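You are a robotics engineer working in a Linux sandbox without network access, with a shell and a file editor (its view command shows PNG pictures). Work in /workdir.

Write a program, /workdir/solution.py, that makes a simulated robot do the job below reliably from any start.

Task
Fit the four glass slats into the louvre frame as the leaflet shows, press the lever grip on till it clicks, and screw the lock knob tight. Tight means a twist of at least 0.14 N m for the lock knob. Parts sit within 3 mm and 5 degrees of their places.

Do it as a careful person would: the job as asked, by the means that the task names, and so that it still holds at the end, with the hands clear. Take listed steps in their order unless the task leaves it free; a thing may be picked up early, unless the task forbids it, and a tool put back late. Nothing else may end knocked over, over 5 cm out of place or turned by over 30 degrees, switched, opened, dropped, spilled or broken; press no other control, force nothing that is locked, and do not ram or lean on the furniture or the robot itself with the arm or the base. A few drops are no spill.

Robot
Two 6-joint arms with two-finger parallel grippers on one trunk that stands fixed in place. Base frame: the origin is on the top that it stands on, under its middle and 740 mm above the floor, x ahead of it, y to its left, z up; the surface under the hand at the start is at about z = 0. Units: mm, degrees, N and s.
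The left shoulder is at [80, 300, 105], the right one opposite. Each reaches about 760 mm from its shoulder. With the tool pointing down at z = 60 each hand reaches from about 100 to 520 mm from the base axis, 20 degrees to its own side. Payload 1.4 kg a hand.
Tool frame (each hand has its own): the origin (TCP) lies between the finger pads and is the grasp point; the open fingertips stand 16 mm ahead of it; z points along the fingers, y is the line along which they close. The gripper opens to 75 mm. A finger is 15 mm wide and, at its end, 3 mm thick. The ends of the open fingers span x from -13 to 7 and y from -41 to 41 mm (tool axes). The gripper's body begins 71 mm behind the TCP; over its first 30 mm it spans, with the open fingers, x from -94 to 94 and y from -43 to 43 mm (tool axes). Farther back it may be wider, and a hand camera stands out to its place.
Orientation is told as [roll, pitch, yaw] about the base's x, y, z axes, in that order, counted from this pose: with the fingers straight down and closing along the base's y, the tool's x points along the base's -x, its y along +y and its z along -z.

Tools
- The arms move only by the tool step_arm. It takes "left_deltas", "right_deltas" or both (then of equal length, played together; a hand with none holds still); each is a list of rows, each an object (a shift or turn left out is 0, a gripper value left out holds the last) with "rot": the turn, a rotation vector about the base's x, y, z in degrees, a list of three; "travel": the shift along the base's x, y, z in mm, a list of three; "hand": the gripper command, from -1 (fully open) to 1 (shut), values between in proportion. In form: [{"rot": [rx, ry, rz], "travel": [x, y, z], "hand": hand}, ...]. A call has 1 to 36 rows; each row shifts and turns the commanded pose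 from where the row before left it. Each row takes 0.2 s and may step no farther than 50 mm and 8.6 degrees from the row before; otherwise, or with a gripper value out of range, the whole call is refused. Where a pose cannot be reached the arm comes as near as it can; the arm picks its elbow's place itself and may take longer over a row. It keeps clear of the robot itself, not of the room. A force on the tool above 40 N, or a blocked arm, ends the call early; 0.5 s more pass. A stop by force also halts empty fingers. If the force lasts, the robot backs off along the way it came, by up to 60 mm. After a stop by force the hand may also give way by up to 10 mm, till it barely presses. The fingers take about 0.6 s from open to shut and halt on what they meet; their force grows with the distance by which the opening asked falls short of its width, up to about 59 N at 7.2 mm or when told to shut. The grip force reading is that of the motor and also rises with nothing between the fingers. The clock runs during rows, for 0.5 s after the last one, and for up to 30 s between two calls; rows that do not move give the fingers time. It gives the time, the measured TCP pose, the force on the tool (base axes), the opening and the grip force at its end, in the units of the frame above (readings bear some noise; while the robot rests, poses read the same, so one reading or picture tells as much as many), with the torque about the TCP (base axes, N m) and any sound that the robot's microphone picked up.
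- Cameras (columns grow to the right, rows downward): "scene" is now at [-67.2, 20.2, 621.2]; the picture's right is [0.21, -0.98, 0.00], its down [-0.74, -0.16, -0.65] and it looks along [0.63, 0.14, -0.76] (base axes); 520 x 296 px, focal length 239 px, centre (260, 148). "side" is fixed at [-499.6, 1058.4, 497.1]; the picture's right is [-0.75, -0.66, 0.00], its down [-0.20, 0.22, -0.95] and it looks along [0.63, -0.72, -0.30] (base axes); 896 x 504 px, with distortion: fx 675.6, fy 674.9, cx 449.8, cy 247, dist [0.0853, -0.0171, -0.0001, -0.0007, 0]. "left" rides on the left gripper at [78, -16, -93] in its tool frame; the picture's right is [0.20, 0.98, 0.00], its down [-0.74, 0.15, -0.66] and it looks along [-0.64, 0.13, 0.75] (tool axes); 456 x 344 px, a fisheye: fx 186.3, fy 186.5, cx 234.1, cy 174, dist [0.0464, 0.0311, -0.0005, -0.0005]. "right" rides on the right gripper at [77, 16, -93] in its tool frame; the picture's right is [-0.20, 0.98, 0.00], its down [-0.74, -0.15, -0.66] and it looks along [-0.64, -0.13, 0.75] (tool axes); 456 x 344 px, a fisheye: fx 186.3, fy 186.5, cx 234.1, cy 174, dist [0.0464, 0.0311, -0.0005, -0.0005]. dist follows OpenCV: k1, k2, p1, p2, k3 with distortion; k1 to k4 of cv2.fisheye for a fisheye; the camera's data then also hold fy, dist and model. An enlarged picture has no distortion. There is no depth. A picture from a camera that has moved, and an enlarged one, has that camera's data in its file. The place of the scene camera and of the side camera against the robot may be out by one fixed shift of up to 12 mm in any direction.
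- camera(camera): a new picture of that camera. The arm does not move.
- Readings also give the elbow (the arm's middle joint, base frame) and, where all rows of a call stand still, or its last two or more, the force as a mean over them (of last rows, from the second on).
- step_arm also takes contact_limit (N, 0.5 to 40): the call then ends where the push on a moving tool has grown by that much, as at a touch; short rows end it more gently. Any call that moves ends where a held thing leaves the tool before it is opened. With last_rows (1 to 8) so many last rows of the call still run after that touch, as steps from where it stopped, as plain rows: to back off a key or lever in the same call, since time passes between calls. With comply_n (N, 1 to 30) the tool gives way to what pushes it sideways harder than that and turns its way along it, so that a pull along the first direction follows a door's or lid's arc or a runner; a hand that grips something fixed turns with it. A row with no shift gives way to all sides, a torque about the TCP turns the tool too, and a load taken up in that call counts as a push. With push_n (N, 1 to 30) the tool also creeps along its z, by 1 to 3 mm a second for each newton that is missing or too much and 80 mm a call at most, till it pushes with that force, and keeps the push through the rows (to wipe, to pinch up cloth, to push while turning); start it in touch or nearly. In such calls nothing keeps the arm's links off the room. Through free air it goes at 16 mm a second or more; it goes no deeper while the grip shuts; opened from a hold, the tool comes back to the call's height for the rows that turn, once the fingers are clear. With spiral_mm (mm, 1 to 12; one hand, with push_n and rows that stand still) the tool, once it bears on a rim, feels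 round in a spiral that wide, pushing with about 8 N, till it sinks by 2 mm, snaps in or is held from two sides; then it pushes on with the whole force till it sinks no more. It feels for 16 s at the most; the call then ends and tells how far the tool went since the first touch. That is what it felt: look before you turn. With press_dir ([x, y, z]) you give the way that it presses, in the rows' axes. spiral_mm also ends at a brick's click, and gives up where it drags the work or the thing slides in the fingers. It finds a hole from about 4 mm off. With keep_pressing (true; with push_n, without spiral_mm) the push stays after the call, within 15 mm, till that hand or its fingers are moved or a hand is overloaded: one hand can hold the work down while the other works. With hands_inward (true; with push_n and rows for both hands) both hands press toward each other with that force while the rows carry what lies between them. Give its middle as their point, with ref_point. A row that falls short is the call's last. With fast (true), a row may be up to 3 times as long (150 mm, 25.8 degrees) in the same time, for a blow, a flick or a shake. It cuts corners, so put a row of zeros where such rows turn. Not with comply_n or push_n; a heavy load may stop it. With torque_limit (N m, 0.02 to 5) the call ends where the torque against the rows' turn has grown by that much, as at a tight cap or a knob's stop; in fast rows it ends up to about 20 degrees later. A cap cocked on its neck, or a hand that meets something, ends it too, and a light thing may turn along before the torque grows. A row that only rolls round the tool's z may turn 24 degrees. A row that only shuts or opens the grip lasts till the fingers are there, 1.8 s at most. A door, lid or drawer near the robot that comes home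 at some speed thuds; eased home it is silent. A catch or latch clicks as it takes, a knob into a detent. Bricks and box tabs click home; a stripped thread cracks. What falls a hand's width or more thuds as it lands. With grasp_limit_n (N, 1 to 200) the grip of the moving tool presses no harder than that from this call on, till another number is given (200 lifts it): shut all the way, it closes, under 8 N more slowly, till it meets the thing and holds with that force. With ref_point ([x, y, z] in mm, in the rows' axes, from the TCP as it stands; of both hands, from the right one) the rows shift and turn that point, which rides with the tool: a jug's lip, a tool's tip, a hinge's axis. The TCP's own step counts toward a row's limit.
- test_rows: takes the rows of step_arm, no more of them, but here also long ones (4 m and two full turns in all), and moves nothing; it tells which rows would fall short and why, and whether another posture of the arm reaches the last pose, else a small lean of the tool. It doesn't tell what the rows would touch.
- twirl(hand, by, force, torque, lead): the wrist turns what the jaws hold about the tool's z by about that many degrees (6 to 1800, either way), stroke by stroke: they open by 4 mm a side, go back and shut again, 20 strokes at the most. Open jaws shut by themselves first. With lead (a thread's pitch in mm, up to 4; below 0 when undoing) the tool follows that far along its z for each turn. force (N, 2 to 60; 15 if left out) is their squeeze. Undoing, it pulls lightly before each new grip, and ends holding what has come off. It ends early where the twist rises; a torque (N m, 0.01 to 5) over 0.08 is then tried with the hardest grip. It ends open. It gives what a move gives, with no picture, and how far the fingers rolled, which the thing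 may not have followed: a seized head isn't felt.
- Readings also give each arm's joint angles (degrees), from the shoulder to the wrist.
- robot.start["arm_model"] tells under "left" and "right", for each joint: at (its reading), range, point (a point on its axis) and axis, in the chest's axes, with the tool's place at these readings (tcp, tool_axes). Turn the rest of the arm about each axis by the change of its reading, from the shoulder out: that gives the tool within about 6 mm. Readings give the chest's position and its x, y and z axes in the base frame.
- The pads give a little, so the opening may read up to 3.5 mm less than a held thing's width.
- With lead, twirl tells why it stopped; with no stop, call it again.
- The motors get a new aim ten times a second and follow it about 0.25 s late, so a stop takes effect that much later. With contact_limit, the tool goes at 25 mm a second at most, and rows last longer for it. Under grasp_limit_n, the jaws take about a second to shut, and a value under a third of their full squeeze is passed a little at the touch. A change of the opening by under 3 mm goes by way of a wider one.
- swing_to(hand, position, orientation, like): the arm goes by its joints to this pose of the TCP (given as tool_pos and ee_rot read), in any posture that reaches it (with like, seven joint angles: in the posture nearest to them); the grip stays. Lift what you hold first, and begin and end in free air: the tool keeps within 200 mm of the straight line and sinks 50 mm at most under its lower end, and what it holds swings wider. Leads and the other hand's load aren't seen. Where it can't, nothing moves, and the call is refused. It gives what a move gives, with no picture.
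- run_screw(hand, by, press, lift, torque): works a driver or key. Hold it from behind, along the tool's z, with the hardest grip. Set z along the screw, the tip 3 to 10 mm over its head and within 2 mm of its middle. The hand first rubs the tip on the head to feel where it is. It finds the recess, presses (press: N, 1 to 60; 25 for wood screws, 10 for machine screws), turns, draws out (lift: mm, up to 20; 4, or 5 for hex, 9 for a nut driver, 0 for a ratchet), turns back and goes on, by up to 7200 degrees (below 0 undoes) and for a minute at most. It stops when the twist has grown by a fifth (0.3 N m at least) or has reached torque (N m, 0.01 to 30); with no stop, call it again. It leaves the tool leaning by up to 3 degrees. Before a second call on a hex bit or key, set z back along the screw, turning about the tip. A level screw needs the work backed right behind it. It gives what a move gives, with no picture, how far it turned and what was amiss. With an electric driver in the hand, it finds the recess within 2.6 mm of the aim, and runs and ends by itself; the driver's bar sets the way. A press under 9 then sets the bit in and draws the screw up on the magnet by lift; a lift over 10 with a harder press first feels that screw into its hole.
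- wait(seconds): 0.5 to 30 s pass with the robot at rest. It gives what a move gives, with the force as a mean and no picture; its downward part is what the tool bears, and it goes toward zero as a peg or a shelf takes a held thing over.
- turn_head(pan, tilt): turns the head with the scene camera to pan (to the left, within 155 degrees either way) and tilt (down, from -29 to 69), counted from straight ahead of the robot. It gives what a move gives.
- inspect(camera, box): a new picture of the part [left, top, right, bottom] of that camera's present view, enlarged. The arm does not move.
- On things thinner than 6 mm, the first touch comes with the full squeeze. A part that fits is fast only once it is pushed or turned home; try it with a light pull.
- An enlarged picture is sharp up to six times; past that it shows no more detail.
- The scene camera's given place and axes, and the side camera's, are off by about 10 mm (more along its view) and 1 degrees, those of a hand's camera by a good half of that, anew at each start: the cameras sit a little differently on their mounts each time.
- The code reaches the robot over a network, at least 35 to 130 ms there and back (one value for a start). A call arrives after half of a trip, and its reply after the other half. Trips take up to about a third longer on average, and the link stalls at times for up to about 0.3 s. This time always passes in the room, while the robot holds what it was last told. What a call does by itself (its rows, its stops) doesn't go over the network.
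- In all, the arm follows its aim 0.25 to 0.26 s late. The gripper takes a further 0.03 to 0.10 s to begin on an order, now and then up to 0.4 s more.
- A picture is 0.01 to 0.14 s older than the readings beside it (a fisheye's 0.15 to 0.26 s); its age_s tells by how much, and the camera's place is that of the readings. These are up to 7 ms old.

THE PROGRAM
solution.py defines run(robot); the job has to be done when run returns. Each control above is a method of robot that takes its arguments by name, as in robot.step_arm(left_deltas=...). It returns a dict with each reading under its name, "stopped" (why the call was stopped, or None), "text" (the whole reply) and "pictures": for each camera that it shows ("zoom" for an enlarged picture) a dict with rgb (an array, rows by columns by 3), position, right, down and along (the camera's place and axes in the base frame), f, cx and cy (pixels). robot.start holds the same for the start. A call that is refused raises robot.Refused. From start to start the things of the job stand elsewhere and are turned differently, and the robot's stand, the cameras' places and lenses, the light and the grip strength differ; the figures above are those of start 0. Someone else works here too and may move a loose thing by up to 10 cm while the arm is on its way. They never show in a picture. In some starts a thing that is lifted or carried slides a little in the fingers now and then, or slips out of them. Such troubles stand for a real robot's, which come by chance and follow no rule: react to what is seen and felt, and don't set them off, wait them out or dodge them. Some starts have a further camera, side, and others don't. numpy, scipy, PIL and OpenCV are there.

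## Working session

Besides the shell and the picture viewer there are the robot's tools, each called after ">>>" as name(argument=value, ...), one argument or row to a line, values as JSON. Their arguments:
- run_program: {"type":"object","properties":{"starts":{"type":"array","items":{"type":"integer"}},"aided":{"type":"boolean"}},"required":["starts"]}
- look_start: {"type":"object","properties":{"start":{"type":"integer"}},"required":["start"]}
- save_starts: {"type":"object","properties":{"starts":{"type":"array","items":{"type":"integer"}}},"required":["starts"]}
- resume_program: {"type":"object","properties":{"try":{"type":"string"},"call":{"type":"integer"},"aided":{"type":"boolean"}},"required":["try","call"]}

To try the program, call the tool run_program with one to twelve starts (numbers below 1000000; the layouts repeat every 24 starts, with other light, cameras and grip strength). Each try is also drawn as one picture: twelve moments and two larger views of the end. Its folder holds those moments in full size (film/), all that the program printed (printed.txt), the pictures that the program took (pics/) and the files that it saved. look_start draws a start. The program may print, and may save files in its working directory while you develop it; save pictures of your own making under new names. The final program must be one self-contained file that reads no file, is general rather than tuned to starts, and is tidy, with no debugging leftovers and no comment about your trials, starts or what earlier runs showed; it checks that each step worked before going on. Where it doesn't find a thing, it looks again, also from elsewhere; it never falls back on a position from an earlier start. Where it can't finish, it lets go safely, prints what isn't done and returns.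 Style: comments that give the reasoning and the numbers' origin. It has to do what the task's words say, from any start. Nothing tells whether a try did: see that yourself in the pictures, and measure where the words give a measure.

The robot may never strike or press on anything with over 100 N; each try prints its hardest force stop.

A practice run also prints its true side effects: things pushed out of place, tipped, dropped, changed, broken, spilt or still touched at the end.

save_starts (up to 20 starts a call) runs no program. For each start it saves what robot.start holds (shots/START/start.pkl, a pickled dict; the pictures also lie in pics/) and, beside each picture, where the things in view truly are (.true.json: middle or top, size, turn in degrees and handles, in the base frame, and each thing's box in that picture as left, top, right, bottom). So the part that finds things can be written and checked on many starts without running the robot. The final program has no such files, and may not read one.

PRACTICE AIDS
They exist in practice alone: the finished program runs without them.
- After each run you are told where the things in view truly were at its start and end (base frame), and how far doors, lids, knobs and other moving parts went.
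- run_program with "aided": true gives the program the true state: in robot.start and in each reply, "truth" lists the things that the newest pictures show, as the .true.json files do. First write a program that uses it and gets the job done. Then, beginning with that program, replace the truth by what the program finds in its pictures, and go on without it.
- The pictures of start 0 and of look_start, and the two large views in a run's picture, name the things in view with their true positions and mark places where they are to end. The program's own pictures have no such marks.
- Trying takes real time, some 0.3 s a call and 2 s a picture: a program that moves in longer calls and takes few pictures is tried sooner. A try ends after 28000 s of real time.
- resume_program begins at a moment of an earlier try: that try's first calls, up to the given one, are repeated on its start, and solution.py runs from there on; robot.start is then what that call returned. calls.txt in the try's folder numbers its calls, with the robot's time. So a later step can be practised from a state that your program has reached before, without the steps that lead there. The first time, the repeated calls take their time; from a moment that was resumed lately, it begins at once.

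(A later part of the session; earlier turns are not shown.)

>>> run_program(
  starts=[72,78,96,100,101,103,105,106,109,113,114,118],
  aided=true,
)

```text
start 72: the program ran to its end; ended at 507 s after 201 calls; force stops 0; side effects: none; picture: runs/026_start72/film.png
truly, at the start (base frame, mm): glass slat middle [365.0, -60.0, 62.0], turned -90.0 degrees; glass slat middle [365.0, -103.0, 62.0], turned -90.0 degrees; glass slat middle [365.0, -146.0, 62.0], turned -90.0 degrees; glass slat middle [365.0, -189.0, 62.0], turned -90.0 degrees; lever grip middle [250.0, 520.0, 10.0], turned 179.0 degrees; lock knob middle [318.0, 512.0, 13.0], turned -46.0 degrees; louvre frame middle [365.0, 190.0, 68.0], turned -90.0 degrees; louvre work board middle [385.0, 140.0, 17.0], turned -90.0 degrees; louvre leaflet middle [679.0, 128.0, 133.0], turned -92.0 degrees
truly, at the end (base frame, mm): glass slat middle [365.0, 323.0, 72.0], turned -90.0 degrees; glass slat middle [363.0, 235.0, 72.0], turned -90.0 degrees; glass slat middle [364.0, 145.0, 72.0], turned -90.0 degrees; glass slat middle [364.0, 57.0, 72.0], turned -90.0 degrees; lever grip middle [264.0, 190.0, 120.0], turned 53.0 degrees; lock knob middle [318.0, 512.0, 13.0], turned -47.0 degrees; louvre frame middle [365.0, 190.0, 68.0], turned -90.0 degrees
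Trouble: no hand gets at the lock knob
Trouble: no hand gets at the lock knob
Trouble: no hand gets at the lock knob
Trouble: no hand gets at the lock knob
Trouble: no hand gets at the lock knob
Not done: the lock knob

start 78: the program ran to its end; ended at 992 s after 391 calls; force stops 0; side effects: none; picture: runs/026_start78/film.png
truly, at the start (base frame, mm): glass slat middle [315.0, -110.0, 62.0], turned -90.0 degrees; glass slat middle [315.0, -153.0, 62.0], turned -90.0 degrees; glass slat middle [315.0, -196.0, 62.0], turned -90.0 degrees; glass slat middle [315.0, -239.0, 62.0], turned -90.0 degrees; lever grip middle [225.0, 477.0, 20.0], turned -4.0 degrees; lock knob middle [363.0, 493.0, 9.0], turned -56.0 degrees; louvre frame middle [315.0, 140.0, 68.0], turned -90.0 degrees; louvre leaflet middle [635.0, 117.0, 133.0], turned -90.0 degrees; louvre work board middle [335.0, 90.0, 17.0], turned -90.0 degrees
truly, at the end (base frame, mm): glass slat middle [315.0, 274.0, 72.0], turned -90.0 degrees; glass slat middle [314.0, 184.0, 72.0], turned -90.0 degrees; glass slat middle [315.0, 95.0, 72.0], turned -90.0 degrees; glass slat middle [314.0, 7.0, 72.0], turned -90.0 degrees; lever grip middle [214.0, 140.0, 120.0], turned 135.0 degrees; lock knob middle [202.0, 51.0, 94.0], turned -157.0 degrees; louvre frame middle [315.0, 140.0, 68.0], turned -90.0 degrees
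Trouble: the left arm stopped in row 22 (left hand): the held thing left the tool; the commanded pose is now the measured one
The louvre is assembled.

start 96: the program ran to its end; ended at 625 s after 241 calls; force stops 0; side effects: none; picture: runs/026_start96/film.png
truly, at the start (base frame, mm): glass slat middle [365.0, -60.0, 62.0], turned -90.0 degrees; glass slat middle [365.0, -103.0, 62.0], turned -90.0 degrees; glass slat middle [365.0, -146.0, 62.0], turned -90.0 degrees; glass slat middle [365.0, -189.0, 62.0], turned -90.0 degrees; lever grip middle [250.0, 520.0, 10.0], turned 179.0 degrees; lock knob middle [318.0, 512.0, 13.0], turned -46.0 degrees; louvre frame middle [365.0, 190.0, 68.0], turned -90.0 degrees; louvre work board middle [385.0, 140.0, 17.0], turned -90.0 degrees; louvre leaflet middle [679.0, 128.0, 133.0], turned -92.0 degrees; stove work board middle [425.0, -240.0, -239.0], turned 0.0 degrees; canoe work board middle [425.0, 140.0, -189.0], turned 0.0 degrees
truly, at the end (base frame, mm): glass slat middle [365.0, 323.0, 72.0], turned -90.0 degrees; glass slat middle [363.0, 235.0, 72.0], turned -90.0 degrees; glass slat middle [363.0, 145.0, 72.0], turned -90.0 degrees; glass slat middle [363.0, 56.0, 72.0], turned -90.0 degrees; lever grip middle [264.0, 190.0, 120.0], turned 54.0 degrees; lock knob middle [318.0, 512.0, 13.0], turned -47.0 degrees; louvre frame middle [365.0, 190.0, 68.0], turned -90.0 degrees
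Trouble: no hand gets at the lock knob
Trouble: no hand gets at the lock knob
Trouble: no hand gets at the lock knob
Trouble: no hand gets at the lock knob
Trouble: no hand gets at the lock knob
Not done: the lock knob

start 100: the program ran to its end; ended at 959 s after 392 calls; force stops 0; side effects: none; picture: runs/026_start100/film.png
truly, at the start (base frame, mm): glass slat middle [315.0, 40.0, 62.0], turned -90.0 degrees; glass slat middle [315.0, -3.0, 62.0], turned -90.0 degrees; glass slat middle [315.0, -46.0, 62.0], turned -90.0 degrees; glass slat middle [315.0, -89.0, 62.0], turned -90.0 degrees; lever grip middle [195.0, 564.0, 32.0], turned 35.0 degrees; lock knob middle [338.0, 521.0, 21.0], turned -21.0 degrees; louvre frame middle [315.0, 290.0, 68.0], turned -90.0 degrees; louvre work board middle [335.0, 240.0, 17.0], turned -90.0 degrees; louvre leaflet middle [625.0, 259.0, 133.0], turned -89.0 degrees; canoe work board middle [375.0, 240.0, -189.0], turned 0.0 degrees; stove work board middle [375.0, -140.0, -239.0], turned 0.0 degrees
truly, at the end (base frame, mm): glass slat middle [315.0, 423.0, 72.0], turned -90.0 degrees; glass slat middle [314.0, 335.0, 72.0], turned -90.0 degrees; glass slat middle [315.0, 245.0, 72.0], turned -90.0 degrees; glass slat middle [317.0, 157.0, 72.0], turned -90.0 degrees; lever grip middle [214.0, 290.0, 120.0], turned 23.0 degrees; lock knob middle [202.0, 201.0, 94.0], turned -131.0 degrees; louvre frame middle [315.0, 290.0, 68.0], turned -90.0 degrees; louvre work board middle [335.0, 240.0, 17.0], turned -90.0 degrees
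Trouble: the fingers do not hold the lever grip by its sides
The louvre is assembled.

start 101: the program ran to its end; ended at 898 s after 351 calls; force stops 0; side effects: none; picture: runs/026_start101/film.png
truly, at the start (base frame, mm): glass slat middle [365.0, -160.0, 62.0], turned -90.0 degrees; glass slat middle [365.0, -203.0, 62.0], turned -90.0 degrees; glass slat middle [365.0, -246.0, 62.0], turned -90.0 degrees; glass slat middle [365.0, -289.0, 62.0], turned -90.0 degrees; lever grip middle [338.0, 415.0, 20.0], turned 159.0 degrees; lock knob middle [277.0, 427.0, 9.0], turned 122.0 degrees; louvre work board middle [385.0, 40.0, 17.0], turned -90.0 degrees; louvre frame middle [365.0, 90.0, 68.0], turned -90.0 degrees; louvre leaflet middle [675.0, 64.0, 133.0], turned -91.0 degrees
truly, at the end (base frame, mm): glass slat middle [365.0, 224.0, 72.0], turned -90.0 degrees; glass slat middle [367.0, 134.0, 72.0], turned -90.0 degrees; glass slat middle [365.0, 45.0, 72.0], turned -90.0 degrees; glass slat middle [367.0, -43.0, 72.0], turned -90.0 degrees; lever grip middle [264.0, 90.0, 120.0], turned 169.0 degrees; lock knob middle [252.0, 1.0, 94.0], turned -18.0 degrees
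The louvre is assembled.

start 103: the program ran to its end; ended at 929 s after 366 calls; force stops 0; side effects: none; picture: runs/026_start103/film.png
truly, at the start (base frame, mm): glass slat middle [315.0, -60.0, 62.0], turned -90.0 degrees; glass slat middle [315.0, -103.0, 62.0], turned -90.0 degrees; glass slat middle [315.0, -146.0, 62.0], turned -90.0 degrees; glass slat middle [315.0, -189.0, 62.0], turned -90.0 degrees; lever grip middle [398.0, 520.0, 10.0], turned -178.0 degrees; lock knob middle [424.0, 443.0, 21.0], turned -136.0 degrees; louvre frame middle [315.0, 190.0, 68.0], turned -90.0 degrees; louvre work board middle [335.0, 140.0, 17.0], turned -90.0 degrees; louvre leaflet middle [632.0, 114.0, 133.0], turned -90.0 degrees
truly, at the end (base frame, mm): glass slat middle [316.0, 324.0, 72.0], turned -90.0 degrees; glass slat middle [314.0, 235.0, 72.0], turned -90.0 degrees; glass slat middle [314.0, 146.0, 72.0], turned -90.0 degrees; glass slat middle [314.0, 57.0, 72.0], turned -90.0 degrees; lever grip middle [214.0, 190.0, 120.0], turned 72.0 degrees; lock knob middle [202.0, 101.0, 94.0], turned 63.0 degrees; louvre frame middle [315.0, 190.0, 68.0], turned -90.0 degrees
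The louvre is assembled.

start 105: the program ran to its end; ended at 858 s after 341 calls; force stops 0; side effects: none; picture: runs/026_start105/film.png
truly, at the start (base frame, mm): glass slat middle [315.0, -10.0, 62.0], turned -90.0 degrees; glass slat middle [315.0, -53.0, 62.0], turned -90.0 degrees; glass slat middle [315.0, -96.0, 62.0], turned -90.0 degrees; glass slat middle [315.0, -139.0, 62.0], turned -90.0 degrees; lever grip middle [401.0, 575.0, 20.0], turned -35.0 degrees; lock knob middle [245.0, 525.0, 21.0], turned -103.0 degrees; louvre frame middle [315.0, 240.0, 68.0], turned -90.0 degrees; louvre work board middle [335.0, 190.0, 17.0], turned -90.0 degrees; louvre leaflet middle [626.0, 157.0, 133.0], turned -90.0 degrees
truly, at the end (base frame, mm): glass slat middle [315.0, 374.0, 72.0], turned -90.0 degrees; glass slat middle [314.0, 285.0, 72.0], turned -90.0 degrees; glass slat middle [314.0, 196.0, 72.0], turned -90.0 degrees; glass slat middle [314.0, 107.0, 72.0], turned -90.0 degrees; lever grip middle [214.0, 240.0, 120.0], turned -75.0 degrees; lock knob middle [202.0, 151.0, 94.0], turned 148.0 degrees; louvre frame middle [315.0, 240.0, 68.0], turned -90.0 degrees; louvre work board middle [335.0, 190.0, 17.0], turned -90.0 degrees
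The louvre is assembled.

start 106: the program ran to its end; ended at 822 s after 326 calls; force stops 0; side effects: none; picture: runs/026_start106/film.png
truly, at the start (base frame, mm): glass slat middle [365.0, 40.0, 62.0], turned -90.0 degrees; glass slat middle [365.0, -3.0, 62.0], turned -90.0 degrees; glass slat middle [365.0, -46.0, 62.0], turned -90.0 degrees; glass slat middle [365.0, -89.0, 62.0], turned -90.0 degrees; lever grip middle [276.0, 622.0, 20.0], turned -42.0 degrees; lock knob middle [363.0, 635.0, 9.0], turned 121.0 degrees; louvre frame middle [365.0, 290.0, 68.0], turned -90.0 degrees; louvre work board middle [385.0, 240.0, 17.0], turned -90.0 degrees; louvre leaflet middle [677.0, 210.0, 133.0], turned -92.0 degrees
truly, at the end (base frame, mm): glass slat middle [365.0, 424.0, 72.0], turned -90.0 degrees; glass slat middle [365.0, 335.0, 72.0], turned -90.0 degrees; glass slat middle [365.0, 246.0, 72.0], turned -90.0 degrees; glass slat middle [364.0, 157.0, 72.0], turned -90.0 degrees; lever grip middle [264.0, 290.0, 120.0], turned -150.0 degrees; lock knob middle [252.0, 201.0, 94.0], turned 120.0 degrees; louvre frame middle [365.0, 290.0, 68.0], turned -90.0 degrees; louvre work board middle [385.0, 240.0, 17.0], turned -90.0 degrees
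The louvre is assembled.

start 109: the program ran to its end; ended at 251 s after 91 calls; force stops 0; side effects: none; picture: runs/026_start109/film.png
truly, at the start (base frame, mm): glass slat middle [365.0, -110.0, 62.0], turned -90.0 degrees; glass slat middle [365.0, -153.0, 62.0], turned -90.0 degrees; glass slat middle [365.0, -196.0, 62.0], turned -90.0 degrees; glass slat middle [365.0, -239.0, 62.0], turned -90.0 degrees; lever grip middle [375.0, 431.0, 32.0], turned 16.0 degrees; lock knob middle [427.0, 468.0, 9.0], turned 74.0 degrees; louvre frame middle [365.0, 140.0, 68.0], turned -90.0 degrees; louvre work board middle [385.0, 90.0, 17.0], turned -90.0 degrees
truly, at the end (base frame, mm): glass slat middle [363.0, 273.0, 72.0], turned -90.0 degrees; glass slat middle [364.0, 185.0, 72.0], turned -90.0 degrees; glass slat middle [365.0, -196.0, 62.0], turned -90.0 degrees; glass slat middle [365.0, -239.0, 62.0], turned -90.0 degrees; lever grip middle [375.0, 431.0, 32.0], turned 16.0 degrees; lock knob middle [427.0, 468.0, 9.0], turned 74.0 degrees
Trouble: the slat is not seen in the fingers
While recovering: the left arm has no clear way
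While recovering: the left arm has no clear way
Trouble: the left arm has no clear way
While recovering: the left arm has no clear way
While recovering: the left arm has no clear way
Trouble: the left arm has no clear way
While recovering: the left arm has no clear way
While recovering: the left arm has no clear way
Trouble: the left arm has no clear way
While recovering: the left arm has no clear way
While recovering: the left arm has no clear way
Trouble: the left arm has no clear way
While recovering: the left arm has no clear way
While recovering: the left arm has no clear way
Not done: slat 2, slat 3, slat 4, the lever grip, the lock knob

start 113: the program ran to its end; ended at 862 s after 335 calls; force stops 0; side effects: none; picture: runs/026_start113/film.png
truly, at the start (base frame, mm): glass slat middle [315.0, -110.0, 62.0], turned -90.0 degrees; glass slat middle [315.0, -153.0, 62.0], turned -90.0 degrees; glass slat middle [315.0, -196.0, 62.0], turned -90.0 degrees; glass slat middle [315.0, -239.0, 62.0], turned -90.0 degrees; lever grip middle [295.0, 413.0, 32.0], turned 117.0 degrees; lock knob middle [419.0, 444.0, 21.0], turned -139.0 degrees; louvre frame middle [315.0, 140.0, 68.0], turned -90.0 degrees; louvre work board middle [335.0, 90.0, 17.0], turned -90.0 degrees; louvre leaflet middle [627.0, 62.0, 133.0], turned -92.0 degrees; press stand middle [375.0, 460.0, -215.0], turned 0.0 degrees; tambi press work board middle [375.0, 470.0, -235.0], turned 0.0 degrees; press barrel middle [225.0, 500.0, -200.0], turned 0.0 degrees; press piston middle [145.0, 400.0, -213.0], turned 0.0 degrees
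truly, at the end (base frame, mm): glass slat middle [315.0, 273.0, 72.0], turned -90.0 degrees; glass slat middle [315.0, 184.0, 72.0], turned -90.0 degrees; glass slat middle [315.0, 95.0, 72.0], turned -90.0 degrees; glass slat middle [316.0, 6.0, 72.0], turned -90.0 degrees; lever grip middle [214.0, 140.0, 120.0], turned 57.0 degrees; lock knob middle [202.0, 51.0, 94.0], turned 142.0 degrees; press barrel middle [225.0, 500.0, -200.0], turned 0.0 degrees; louvre frame middle [315.0, 140.0, 68.0], turned -90.0 degrees; press lid middle [115.0, 510.0, -229.0], turned 0.0 degrees
The louvre is assembled.

start 114: the simulator could not run this start; take another

start 118: the program ran to its end; ended at 800 s after 321 calls; force stops 0; side effects: none; picture: runs/026_start118/film.png
truly, at the start (base frame, mm): glass slat middle [365.0, -10.0, 62.0], turned -90.0 degrees; glass slat middle [365.0, -53.0, 62.0], turned -90.0 degrees; glass slat middle [365.0, -96.0, 62.0], turned -90.0 degrees; glass slat middle [365.0, -139.0, 62.0], turned -90.0 degrees; lever grip middle [253.0, 529.0, 32.0], turned -167.0 degrees; lock knob middle [379.0, 580.0, 9.0], turned -156.0 degrees; louvre frame middle [365.0, 240.0, 68.0], turned -90.0 degrees; louvre work board middle [385.0, 190.0, 17.0], turned -90.0 degrees; louvre leaflet middle [670.0, 167.0, 133.0], turned -90.0 degrees
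truly, at the end (base frame, mm): glass slat middle [364.0, 374.0, 72.0], turned -90.0 degrees; glass slat middle [364.0, 285.0, 72.0], turned -90.0 degrees; glass slat middle [364.0, 196.0, 72.0], turned -90.0 degrees; glass slat middle [366.0, 107.0, 72.0], turned -90.0 degrees; lever grip middle [264.0, 240.0, 120.0], turned 134.0 degrees; lock knob middle [252.0, 151.0, 94.0], turned 34.0 degrees; louvre frame middle [365.0, 240.0, 68.0], turned -90.0 degrees; press barrel middle [275.0, 600.0, -200.0], turned 0.0 degrees; press lid middle [165.0, 610.0, -229.0], turned 0.0 degrees; louvre work board middle [385.0, 190.0, 17.0], turned -90.0 degrees
The louvre is assembled.
```

```bash
cd /workdir; dev/lg 026_start72 'lock knob' 14 | head -10; dev/lg 026_start96 'seen lock' 2; echo; dev/lg 026_start109 . 1000 180 | awk '$1>=60' | grep -v 'no clear' | head -64
```

```text
144 372s f72 rest lock knob [-46.43 322.58 12.01] [0.25 0.68 0.69] -> [-46.4 323.33 12.25] [0.38 0.77 0.51] 1.00 75
144 372s f73 rest lock knob [-47.32 321.74 13.77] [0.31 0.85 0.42] -> [-47.19 322.53 13.9] [0.38 0.77 0.52] 1.00 72
144 372s f74 rest lock knob [-48.52 324.45 13.8] [0.17 -0.98 0.] -> [-49.75 323. 13.73] [0.13 -0.98 -0.16] 0.30 34
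144 372s f75 rest lock knob [-46.04 322.11 13.8] [-0.17 0.98 0.] -> [-43.57 324.11 13.96] [-0.14 0.99 -0.05] 0.35 34
144 372s f75 seen lock knob [-46.4 323.33 12.25] 59.04 TRUE [-47. 322. 13.] tilt 59 yaw -46.0
184 453s f91 TROUBLE no hand gets at the lock knob
187 462s f91 TROUBLE no hand gets at the lock knob
190 470s f91 TROUBLE no hand gets at the lock knob
193 478s f91 TROUBLE no hand gets at the lock knob
196 486s f91 TROUBLE no hand gets at the lock knob
188 491s f105 seen lock knob [-46.4 323.58 12.3] 58.43 TRUE [-47. 322. 13.] tilt 58 yaw -47.0

62 156s f39 creep [-61.64 44.66 190.34] [-0.55 -0.78 1.22] [0.31 -0.13 -0.09 0.07 0.25 0.34] [-0.7 -0.4 -0.9]
63 156s f40 look left [2.05 -0.49 0.4 0.02 -0.13 0.53] 0.85 341 [0.24 0.2 0.17 0.06 0.07 0.06]
63 156s f41 slat [-1.45 0.22 -1.73 0.84 2.26 -0.16] 0.78 93 1.00 [-1.62 45.7 166.32] ERR [3.4 -0.3 7.3]
63 156s f42 slat [-3.4 0.16 -8.76 -0.06 8.44 -0.05] 0.94 113 1.00 [-3.56 45.68 159.28] ERR [1.4 -0.3 0.3]
63 156s f42 off [-9.78 1.36 6.01] [-11.76 1.34 -21.4]
64 161s f42 creep [-62.25 44.43 185.21] [-1.18 -0.51 0.18] [0.25 0.04 -0.28 0.62 -0.02 0.2] [0.1 0.2 -2.3]
65 164s f42 creep [-62.25 44.43 185.21] [-0.12 -0.28 -0.34] [0.04 0.12 -0.07 0.15 -0.01 0.19] [-0.1 -0.3 -2.5]
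66 164s f43 look left [0.15 -0.29 -0.25 0.02 -0.17 0.06] 0.85 314 [0.19 0.18 0.14 0.05 0.07 0.06]
66 164s f44 slat [-0.13 0.01 -0.11 -0.02 0.04 0.01] 0.96 116 1.00 [-0.43 43.84 161.55] ERR [0.6 -0.2 0.5]
66 164s f44 off [-0.58 -0.45 -0.65] [-0.58 -0.78 -1.25]
67 167s f44 creep [-62.13 44.42 168.26] [-0.36 -0.18 2.33] [0.17 0.04 -0.55 0.6 0.21 0.22] [0.2 0.1 -1.8]
68 170s f44 creep [-62.13 44.42 149.26] [0.14 0.02 2.42] [0.13 0.07 -0.5 0.42 0.31 0.1] [0.3 0.1 -1.3]
69 174s f44 creep [-62.13 44.42 130.26] [-0.19 -0.34 3.02] [0.28 -0.17 -0.43 0.4 0.38 0.09] [-0.9 0.9 -1.9]
70 177s f44 creep [-62.13 44.42 111.26] [1.35 0.07 5.] [0. -0.35 -0.42 -0.11 0.44 -0.11] [-1.5 -0.3 -0.9]
71 180s f44 creep [-62.13 44.42 94.76] [1.19 0.17 12.32] [0.75 -1.19 -1.11 0.66 1.75 -0.54] [-10. 1. 2.3]
72 182s f44 bear [-0. -0. -5.] (0, 0, 0) [-62. 44.07 102.24] 23.31 [1.8 -1.8 0.] [0.02 0.2 0.04]
73 184s f44 bear [-0. -0. -5.] (0, 0, 0) [-62.1 43.96 102.] 23.40 [0.5 -0.5 2.2] [0.05 0.14 0.02]
74 184s f45 look left [0.05 1.06 0.44 -0.12 0. -0.05] 0.70 162 [0.28 0.11 0.16 0.09 0.13 0.05]
74 184s f46 slat [1.25 0.01 -1.03 0.02 -0.1 0.04] 0.90 18 0.40 [1.72 44.43 80.91] ERR [1.7 -0.6 3.9]
74 184s f47 slat [1.93 -0.07 -0.28 -0.04 -0.08 -0.05] 0.90 18 0.40 [2.39 44.36 81.67] ERR [2.4 -0.6 4.7]
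74 184s f48 slat [2.36 -0.03 -11.38 -0.18 -0.14 -0.01] 0.62 8 0.00 [3.04 44.37 70.59] ERR [3. -0.6 -6.4]
74 184s f49 slat [3.98 -0.24 2.62 0. -1.25 -0.28] 0.90 19 0.40 [4.37 44.19 84.62] ERR [4.4 -0.8 7.6]
74 184s f50 slat [-4.24 0.33 -7.94 0.15 2.39 0.53] 0.90 18 0.20 [-3.63 44.72 73.89] ERR [-3.6 -0.3 -3.1]
74 184s f51 slat [-5.57 -0.34 -14.8 -0.56 10.65 -0.09] 0.86 19 0.20 [-4.81 44.04 67.] ERR [-4.8 -1. -10.]
74 184s f52 slat [3.19 0.39 11.32 0.44 -9.49 0.44] 0.89 17 0.40 [3.39 44.85 93.3] ERR [3.4 -0.2 16.3]
74 184s f53 slat [-15.8 -0.68 -26.45 -1.38 23.04 -0.04] 0.53 17 0.40 [-14.79 43.65 55.14] ERR [-14.8 -1.3 -21.9]
74 184s f54 slat [-9.88 -0.29 28.62 0.05 -25.55 -0.35] 0.35 12 0.86 [-10.04 44.19 110.32] ERR [-10. -0.8 33.3]
74 184s f54 TROUBLE the slat is not seen in the fingers
75 187s f54 creep [-74.49 53.49 98.1] [11.58 -9.75 14.15] [-0.11 0.74 -0.28 -5.64 1. 0.62] [7.3 -2.3 -5.7]
76 189s f54 creep [-74.49 53.49 118.1] [10.34 -9.6 12.26] [-0.03 0.7 -0.2 -5.11 0.82 0.83] [5.7 -1.6 -4.4]
77 191s f54 creep [-74.49 53.49 138.1] [9.82 -9.4 13.68] [0. 0.65 -0.66 -4.34 0.82 1.06] [6. -1.6 -3.4]
78 193s f54 creep [-74.49 53.49 158.1] [9.25 -9.23 9.08] [0.11 0.36 0.5 -5.24 0.88 1.07] [5.7 -1.5 -4.6]
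79 216s f54 bear [-0. -0. -4.] (0, 0, 0) [-64.73 43.58 163.21] 24.40 [2.4 -1.6 -1.8] [-0.02 -0.07 -0.03]
80 219s f54 bear [-0. -0. -4.] (0, 0, 0) [-63.81 44.44 160.53] 24.39 [1.3 -0.3 -2.1] [-0.08 -0.05 0.03]
81 221s f54 bear [-0. -0. -4.] (0, 0, 0) [-63.29 44.11 156.75] 24.50 [2.1 -2. 0.4] [-0.01 -0.01 -0.01]
82 224s f54 bear [-0. -0. -4.] (0, 0, 0) [-63.41 43.37 153.96] 24.59 [2.9 -2.1 -1.] [-0.03 -0.03 -0.05]
83 226s f54 bear [-0. -0. -4.] (0, 0, 0) [-63.11 42.78 150.98] 24.81 [4. -1.5 -1.7] [-0.04 -0.15 -0.06]
84 228s f54 bear [-0. -0. -4.] (0, 0, 0) [-63.02 42.26 147.81] 24.89 [3.2 0.2 -2.6] [-0.02 -0.11 -0.12]
85 231s f54 bear [-0. -0. -4.] (0, 0, 0) [-63. 42.09 145.89] 25.00 [1.3 1.7 0.1] [-0.19 -0.09 -0.15]
86 233s f54 bear [-0. -0. -4.] (0, 0, 0) [-62.71 42.66 145.71] 25.09 [0.2 1.2 0.9] [-0.16 -0.08 -0.19]
87 235s f54 bear (0, 0, 0) (0, 0, 0) [-62.84 42.19 145.6] 25.09 [-1.4 1.2 0.5] [-0.12 0. -0.18]
89 240s f54 creep [-62.71 42.66 190.71] [1.58 -3.21 2.12] [0.2 0.05 0.08 -1.15 0.01 0.14] [1.3 0.2 -1.]
```

```bash
cd /workdir && for s in 78 100; do echo == $s; grep -B9 -A16 TROUBLE runs/026_start$s/log.txt | grep -v ' look \|rest ' | sed 's/np.float64//g; s/\[ */[/g; s/ *\]/]/g' | tr -s ' ' | cut -c1-170; done
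```

```text
== 78
162 431s f86 seen lever grip [-90.49 337.71 19.85] 0.00 TRUE [-90. 337. 20.] tilt 0 yaw -4.0
163 434s f86 creep [-92.68 335.09 67.25] [1.3 0.32 0.4] [0.1 0.27 -0.27 0.03 -0.11 0.19] [0.3 -0.5 -0.2]
164 439s f86 creep [-92.68 335.09 32.25] [0.06 1.39 0.59] [-0.13 0.22 -0.28 0.04 0.09 -0.04] [1.1 1.1 0.]
165 442s f86 creep [-92.68 335.09 32.25] [-0.37 0.59 0.15] [-0.24 0.05 -0.07 0.02 -0.1 -0.04] [1.1 0.3 -0.1]
166 443s f86 width 18.90 59.70
167 446s f86 creep [-92.68 335.09 77.25] [0.91 1.43 -1.88] [-0.04 0.32 0.25 -0.72 0. 0.06] [0.4 0.5 -0.8]
169 446s f88 near lever grip [-89.75 339.08 62.37] [0.01 -0.11 -0.23 -0.27 -0.13 0.02] 0.96 51 [0.36 0.54 0.42 1.09 0.82 1.] TRUE [-90. 338. 63.] tilt 0 yaw -4.0
170 452s f88 TEXT step_arm heard: thud | stopped in row 22 (left hand): the held thing left the tool; the commanded pose is now the measured one
171 453s f88 TROUBLE the left arm stopped in row 22 (left hand): the held thing left the tool; the commanded pose is now the measured one
172 456s f88 bear (0, 0, 0) (0, 0, 0) [-0.5 289.94 152.07] -2.40 [-0.6 -0.1 -0.7] [-0.02 -0.04 0.02]
174 460s f88 creep [-0.71 290.4 197.11] [2.56 1.01 1.41] [0.21 -0.1 0.01 -0.73 0.22 0.12] [0. -0.6 -0.8]
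177 460s f92 seen lever grip [-21.65 347.94 9.98] 90.15 TRUE [-23. 347. 10.] tilt 90 yaw -41.0
177 460s f92 plan lever grip left 70.00 [-47.89 37.03 86.3 69.14 81.46 -4.46] (array([-70., 360., 10.]), (89.99999999999999))
180 472s f92 creep [-13.33 359.87 66.7] [0.04 0.23 0.84] [0.08 -0.02 -0.2 0.18 0.25 0.25] [1. 1.4 0.4]
182 472s f96 seen lever grip [-23.89 349.61 10.1] 88.38 TRUE [-23. 347. 10.] tilt 90 yaw -41.0
183 475s f96 creep [-15.86 361.29 57.26] [-1.56 -1.77 -1.41] [0.13 0.53 -0. 0.52 0.29 0.24] [0.3 0.5 -0.2]
184 480s f96 creep [-15.86 361.29 22.26] [0.9 0.75 1.37] [0.12 0.13 -0.57 0.42 0.19 0.13] [0.9 0.3 0.4]
185 483s f96 creep [-15.86 361.29 22.26] [-0.25 -0.34 1.22] [0.01 -0.32 0.15 0.02 0.01 0.02] [0.5 1. 1.1]
== 100
137 352s f88 seen lever grip [-120.11 274.97 32.35] 0.00 TRUE [-120. 274. 32.] tilt 0 yaw 35.0
138 355s f88 creep [-122.31 272.35 79.75] [-0.47 -0.01 -0.78] [-0.02 0.22 -0.07 0.1 0.18 0.25] [-0.4 -0.1 -0.7]
139 360s f88 creep [-122.31 272.35 44.75] [0.33 1.27 1.08] [0.04 -0.02 -0.2 -0.04 0.2 0.11] [-0.1 0.4 0.]
140 362s f88 creep [-122.31 272.35 44.75] [-0.23 -0.73 -1.52] [0.02 0.19 0.13 -0.05 0.01 0.1] [-0.2 0.6 -0.4]
141 364s f88 width 18.90 50.20
142 367s f88 creep [-122.31 272.35 89.75] [0.49 0.33 -2.26] [0.06 0.15 0.38 -0.58 0.08 0.24] [-0.8 1.1 -0.5]
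142 367s f88 TROUBLE the fingers do not hold the lever grip by its sides
143 368s f88 TEXT step_arm stopped in row 2 (left hand): the held thing left the tool; the commanded pose is now the measured one
146 373s f88 creep [-122.06 272.04 132.43] [1.08 2.2 -1.28] [0.06 0.24 0.1 -0.66 0.19 0.11] [0.3 1.2 0.3]
148 373s f92 seen lever grip [-96.67 300.17 22.17] 89.44 TRUE [-97. 299. 22.] tilt 90 yaw -43.0
148 373s f92 plan lever grip left 80.00 [-52.91 36.2 80.66 73.45 101.66 -7.1] (array([-130., 360., 10.]), (89.99999999999999))
151 384s f92 creep [-86.73 308.17 77.14] [-0.87 -0.75 0.34] [-0.07 -0.14 0.18 0.09 -0.05 0.05] [-1.1 -0.8 -0.8]
153 384s f96 seen lever grip [-96.67 299.78 22.18] 89.54 TRUE [-97. 299. 22.] tilt 90 yaw -43.0
154 387s f96 creep [-86.73 307.8 67.12] [0.33 -0.47 0.74] [0.05 0.06 -0.24 0.3 -0.01 0.27] [0.2 0.3 -0.5]
155 392s f96 creep [-86.73 307.8 32.12] [1.56 0.59 2.4] [0.14 -0.25 -0.29 0.1 0.01 0.11] [1. -0.3 0.9]
```

```bash
cd /workdir; wc -l src/*.py; cat src/10_geometry.py src/20_shapes.py
```

```text
  181 src/10_geometry.py
  104 src/20_shapes.py
  255 src/30_vision.py
   64 src/40_chain.py
  303 src/50_arm.py
   93 src/60_bench.py
  202 src/70_slats.py
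  135 src/80_finding.py
  186 src/82_fetching.py
  146 src/84_fastening.py
   80 src/90_run.py
 1749 total
"""Assemble the louvre vent: four glass slats, the lever grip and the lock knob.

The arms' readings are some millimetres and degrees off, so every fine move is
steered by the hand camera. Each thing is modelled as a few convex solids whose
outlines are fitted to the edges in a picture. The frame's outline tells where
the camera is, the fingers' where the tool is, and a part's how it lies or is
held. Units: mm, degrees, N.

Unless said otherwise, poses are in "frame axes": the origin lies on the table
under the middle of the louvre frame, x runs along the slats away from the lever,
y to the left of that and z up.
"""
import contextlib
import itertools

import cv2
import numpy as np
from scipy.ndimage import gaussian_filter1d
from scipy.optimize import least_squares
from scipy.spatial import ConvexHull
from scipy.spatial.transform import Rotation


class Trouble(Exception):
    """A step did not work out; the text says what was seen or felt."""


class Shortfall(Trouble):
    """The robot went only as far as it could without meeting itself."""


# ---------------------------------------------------------------- geometry

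X, Y, Z = np.eye(3)
DOWN = np.diag([-1.0, 1.0, -1.0])  # the tool's axes at roll = pitch = yaw = 0
norm = np.linalg.norm


def unit(v):
    return v / (norm(v, axis=-1, keepdims=True) + 1e-12)


def rot(vector):
    return Rotation.from_rotvec(np.array(vector, float), degrees=True).as_matrix()


def rotvec(R):
    return Rotation.from_matrix(R).as_rotvec(degrees=True)


def angle(a, b):
    return np.degrees(np.arccos(np.clip(unit(a) @ unit(b), -1, 1)))


def pose(R=np.eye(3), p=(0, 0, 0)):
    T = np.eye(4)
    T[:3, :3], T[:3, 3] = R, p
    return T


def shift(p):
    return pose(p=p)


def raised(T, mm):
    return shift(Z * mm) @ T


def turn(vector, about=np.zeros(3)):
    R = rot(vector)
    return pose(R, about - R @ about)


def inv(T):
    return pose(T[:3, :3].T, -T[:3, :3].T @ T[:3, 3])


def apply(T, points):
    return np.asarray(points, float) @ T[:3, :3].T + T[:3, 3]


def nudge(T, step):
    """T shifted by step[:3] and turned by step[3:], in its own axes."""
    return T @ pose(rot(step[3:]), step[:3])


def step_between(A, B):
    D = inv(A) @ B
    return np.r_[D[:3, 3], rotvec(D[:3, :3])]


def least_turn(a, b):
    """The rotation vector that takes direction a to direction b."""
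    return unit(np.cross(a, b)) * angle(a, b)


def tool_pose(p, lean=0.0, yaw=0.0):
    """The tool at p, its fingers leaning from straight down toward the heading yaw."""
    return pose(rot(Z * yaw) @ rot(-Y * lean) @ DOWN, p)


def spread(mm, degrees):
    """The covariance of the six steps of nudge(), from their standard deviations."""
    return np.diag(np.r_[np.broadcast_to(mm, 3), np.broadcast_to(degrees, 3)] ** 2.0)


class Solid:
    """A convex body: its face planes, and its edges with the two faces that meet at each."""

    def __init__(self, material, planes, edges, faces):
        self.material, self.planes, self.edges, self.faces = material, planes, edges, faces

    def moved(self, T):
        return Solid(self.material, self.planes @ inv(T), apply(T, self.edges), self.faces)

    def distance(self, points):
        """How far the points lie outside; less than the truth beside edges."""
        flat = self.planes[:, :3] @ np.reshape(points, (-1, 3)).T + self.planes[:, 3:]
        return flat.max(0).reshape(np.shape(points)[:-1])

    def silhouette(self, eye):
        facing = self.planes @ np.r_[eye, 1] > 0
        return self.edges[facing[self.faces[:, 0]] != facing[self.faces[:, 1]]]

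    def hit(self, eye, rays):
        """How far each ray goes till it enters; infinite where it misses."""
        slope = self.planes[:, :3] @ rays.T + 1e-12
        reach = -(self.planes @ np.r_[eye, 1])[:, None] / slope
        enter = np.where(slope < 0, reach, -np.inf).max(0)
        leave = np.where(slope > 0, reach, np.inf).min(0)
        return np.where((enter < leave) & (enter > 0), enter, np.inf)


def convex(material, corners):
    hull = ConvexHull(corners)
    planes, face = np.unique(hull.equations.round(6) + 0.0, axis=0, return_inverse=True)
    edges, faces = [], []
    for a, others in enumerate(hull.neighbors):
        for k, b in enumerate(others):
            if face[a] < face[b]:
                edges.append(hull.points[np.delete(hull.simplices[a], k)])
                faces.append((face[a], face[b]))
    return Solid(material, planes, np.array(edges), np.array(faces))


def block(material, xs, ys, zs):
    return convex(material, list(itertools.product(xs, ys, zs)))


def lathe(material, profile, at=(0, 0), sides=32):
    """A round body about a vertical axis, from (radius, z) pairs."""
    ring = np.arange(sides) * 2 * np.pi / sides
    return convex(material, [(at[0] + r * np.cos(a), at[1] + r * np.sin(a), z)
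                             for r, z in profile for a in ring])


def moved(solids, T):
    return [solid.moved(T) for solid in solids]


def wireframe(solids, spacing=12):
    """Points along all edges, to test for clearance."""
    points = [np.linspace(a, b, int(norm(b - a) / spacing) + 2) for solid in solids for a, b in solid.edges]
    points = np.vstack(points)
    return points[np.unique((points / 4).round(), axis=0, return_index=True)[1]]


def clearance(points, poses, solids):
    """For each pose the least distance of the points that it carries from the solids."""
    poses = np.reshape(poses, (-1, 4, 4))
    placed = points @ poses[:, :3, :3].swapaxes(1, 2) + poses[:, None, :3, 3]
    return np.min([solid.distance(placed).min(1) for solid in solids], 0)


def first_hit(solids, eye, rays):
    """For each ray the index of the solid that it meets first (-1: none), and how far off."""
    reach = np.array([solid.hit(eye, rays) for solid in solids])
    nearest = reach.min(0)
    return np.where(np.isfinite(nearest), reach.argmin(0), -1), nearest


# ---------------------------------------------------------------- shapes
# The kit's dimensions, measured by triangulation in enlarged pictures (to about 0.3 mm).

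BOARD_TOP = 12.0
BOARD_X, BOARD_Y = (-150, 190), (-410, 310)
SLOTS = (133.5, 44.5, -44.5, -133.5)  # y of the channel pairs, in the leaflet's order
RACK = (-250.0, -293.0, -336.0, -379.0)  # y of the grooves in which the slats wait
CHANNEL_TOP, CHANNEL_FLOOR, RACK_TOP = 105.5, 22.0, 34.0
SLAT_HALF = np.array([95.0, 2.5, 50.0])
SLAT_WEIGHT = 2.33  # 95 cm3 of glass at 2.5 g/cm3
PIN_FOOT, PIN_LENGTH = np.array([-101.1, 0.0, 100.0]), 24.0
STUD_FOOT, STUD_LENGTH = np.array([-113.2, -89.0, 85.0]), 12.0


def both_sides(low, high):
    return (low, high), (-high, -low)


def frame_solids():
    solids = [block("board", BOARD_X, BOARD_Y, (0, BOARD_TOP))]
    solids += [block("red", xs, (-195.7, 195.7), (12, 81)) for xs in both_sides(104.3, 121.8)]
    solids += [block("red", (-104.3, 104.3), ys, (12, 81)) for ys in both_sides(180.8, 195.7)]
    solids += [block("metal", xs, (-180.8, 180.8), (42, 79.5)) for xs in both_sides(100, 104.3)]
    solids += [block("metal", xs, (y - 6.1, y + 6.1), (17.5, CHANNEL_TOP))
               for xs in both_sides(83, 100.5) for y in SLOTS]
    solids += [lathe("metal", [(9, 96), (9, 100)], PIN_FOOT, 24),
               lathe("metal", [(4, 100), (4, 122), (2.9, 124)], PIN_FOOT, 16),
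               lathe("metal", [(9, 82), (9, 85)], STUD_FOOT, 24),
               lathe("metal", [(3, 85), (3, 96), (2, 97)], STUD_FOOT, 16)]
    return solids


def board_fittings():
    """Rack, corner blocks, lever stem and a peg: they hide edges, but have too little contrast to be fitted."""
    solids = [block("vague", (-103, 103), (y - 9, y + 9), (12, RACK_TOP)) for y in RACK]
    solids += [block("vague", xs, ys, (12, 25))
               for xs in both_sides(95, 136) for ys in both_sides(168, 210)]
    solids += [block("vague", (-106, -96), (-8, 8), (40, 96)), lathe("vague", [(3, 12), (3, 26)], (40, 265), 8)]
    return solids


FRAME, FITTINGS = frame_solids(), board_fittings()
TABLE = block("table", (-260, 230), (-470, 520), (-10, 0))
# The leaflet leans back behind the board; all along that side is kept clear.
LEAFLET = convex("vague", [(x, y, z) for x, z in ((195, 0), (275, 275), (450, 275), (450, 0)) for y in (-400, 260)])
GROUND = block("table", (-2000, 2000), (-2000, 2000), (-1000, 0))
SLAT = [block("glass", *np.c_[-SLAT_HALF, SLAT_HALF])]


class Part:
    """A round part that goes on a post. Its origin is its middle, and z points away from its hole's mouth."""

    def __init__(self, name, body, marks, tilts, post_foot, post_length):
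        self.name, self.body, self.tilts = name, body, tilts  # tilts: those at which it can rest
        self.looks = body + marks  # marks are thin discs: the faces and holes that show as edges
        self.corners = [np.unique(solid.edges.reshape(-1, 3), axis=0) for solid in body]
        self.radius, _, self.half = np.vstack(self.corners).max(0)
        self.seat, self.post_length = shift(post_foot + Z * self.half), post_length

    def height(self, R):
        """Of its middle over what it rests on."""
        return -(np.vstack(self.corners) @ R[2]).min()


def disc(material, radius, z):
    return lathe(material, [(radius, z - 0.02), (radius, z + 0.02)])


GRIP = Part("lever grip", [lathe("black", [(10, -20), (10, 16), (6, 20)])],
            [disc("hole", 5.3, -20)], (0, 90), PIN_FOOT, PIN_LENGTH)
KNOB = Part("lock knob", [lathe("brass", [(8, -9), (8, -3)]), lathe("brass", [(13.8, -3), (13.8, 9)])],
            [disc("brass face", 13.8, 9), disc("hole", 3.3, 9.04), disc("hole", 3.9, -9)],
            (0, 46, 65, 90, 180), STUD_FOOT, STUD_LENGTH)

# A finger in sections from its tip back, fitted to its outline at several openings:
# z, rear x, front x, then y (from the pad outward) of the inner face, the outer face at
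# the rear and the outer face at the front.
FINGER = [(16.0, -5.2, 5.5, 0.0, 1.6, 2.65),
          (7.8, -13.55, 5.65, 0.0, 2.0, 4.1),
          (-11.6, -27.5, 5.95, 0.0, 2.5, 7.4),
          (-51.8, -68.5, 6.15, 3.9, 6.0, 24.05)]


def finger_solids(side, sections=FINGER):
    rings = [[(rear, side * inner, z), (front, side * inner, z),
              (rear, side * out_rear, z), (front, side * out_front, z)]
             for z, rear, front, inner, out_rear, out_front in sections]
    return [convex("finger", a + b) for a, b in zip(rings, rings[1:])]


FINGERS = {side: finger_solids(side) for side in (-1, 1)}
FINGER_ENDS = [(x, 0, 16) for x in (-13, 7)]  # from the data sheet: what meets a surface first
PALM = block("finger", (-94, 8), (-43, 43), (-101, -62))
WRIST = block("finger", (-76, -12), (-32, 32), (-200, -101))


def fingers(width):
    return [s.moved(shift(Y * side * width / 2)) for side in (-1, 1) for s in FINGERS[side]]


def knuckles(width):
    return [block("finger", (-82, 6.2), ys, (-66, -51.8)) for ys in both_sides(width / 2 + 4, width / 2 + 25)]
```

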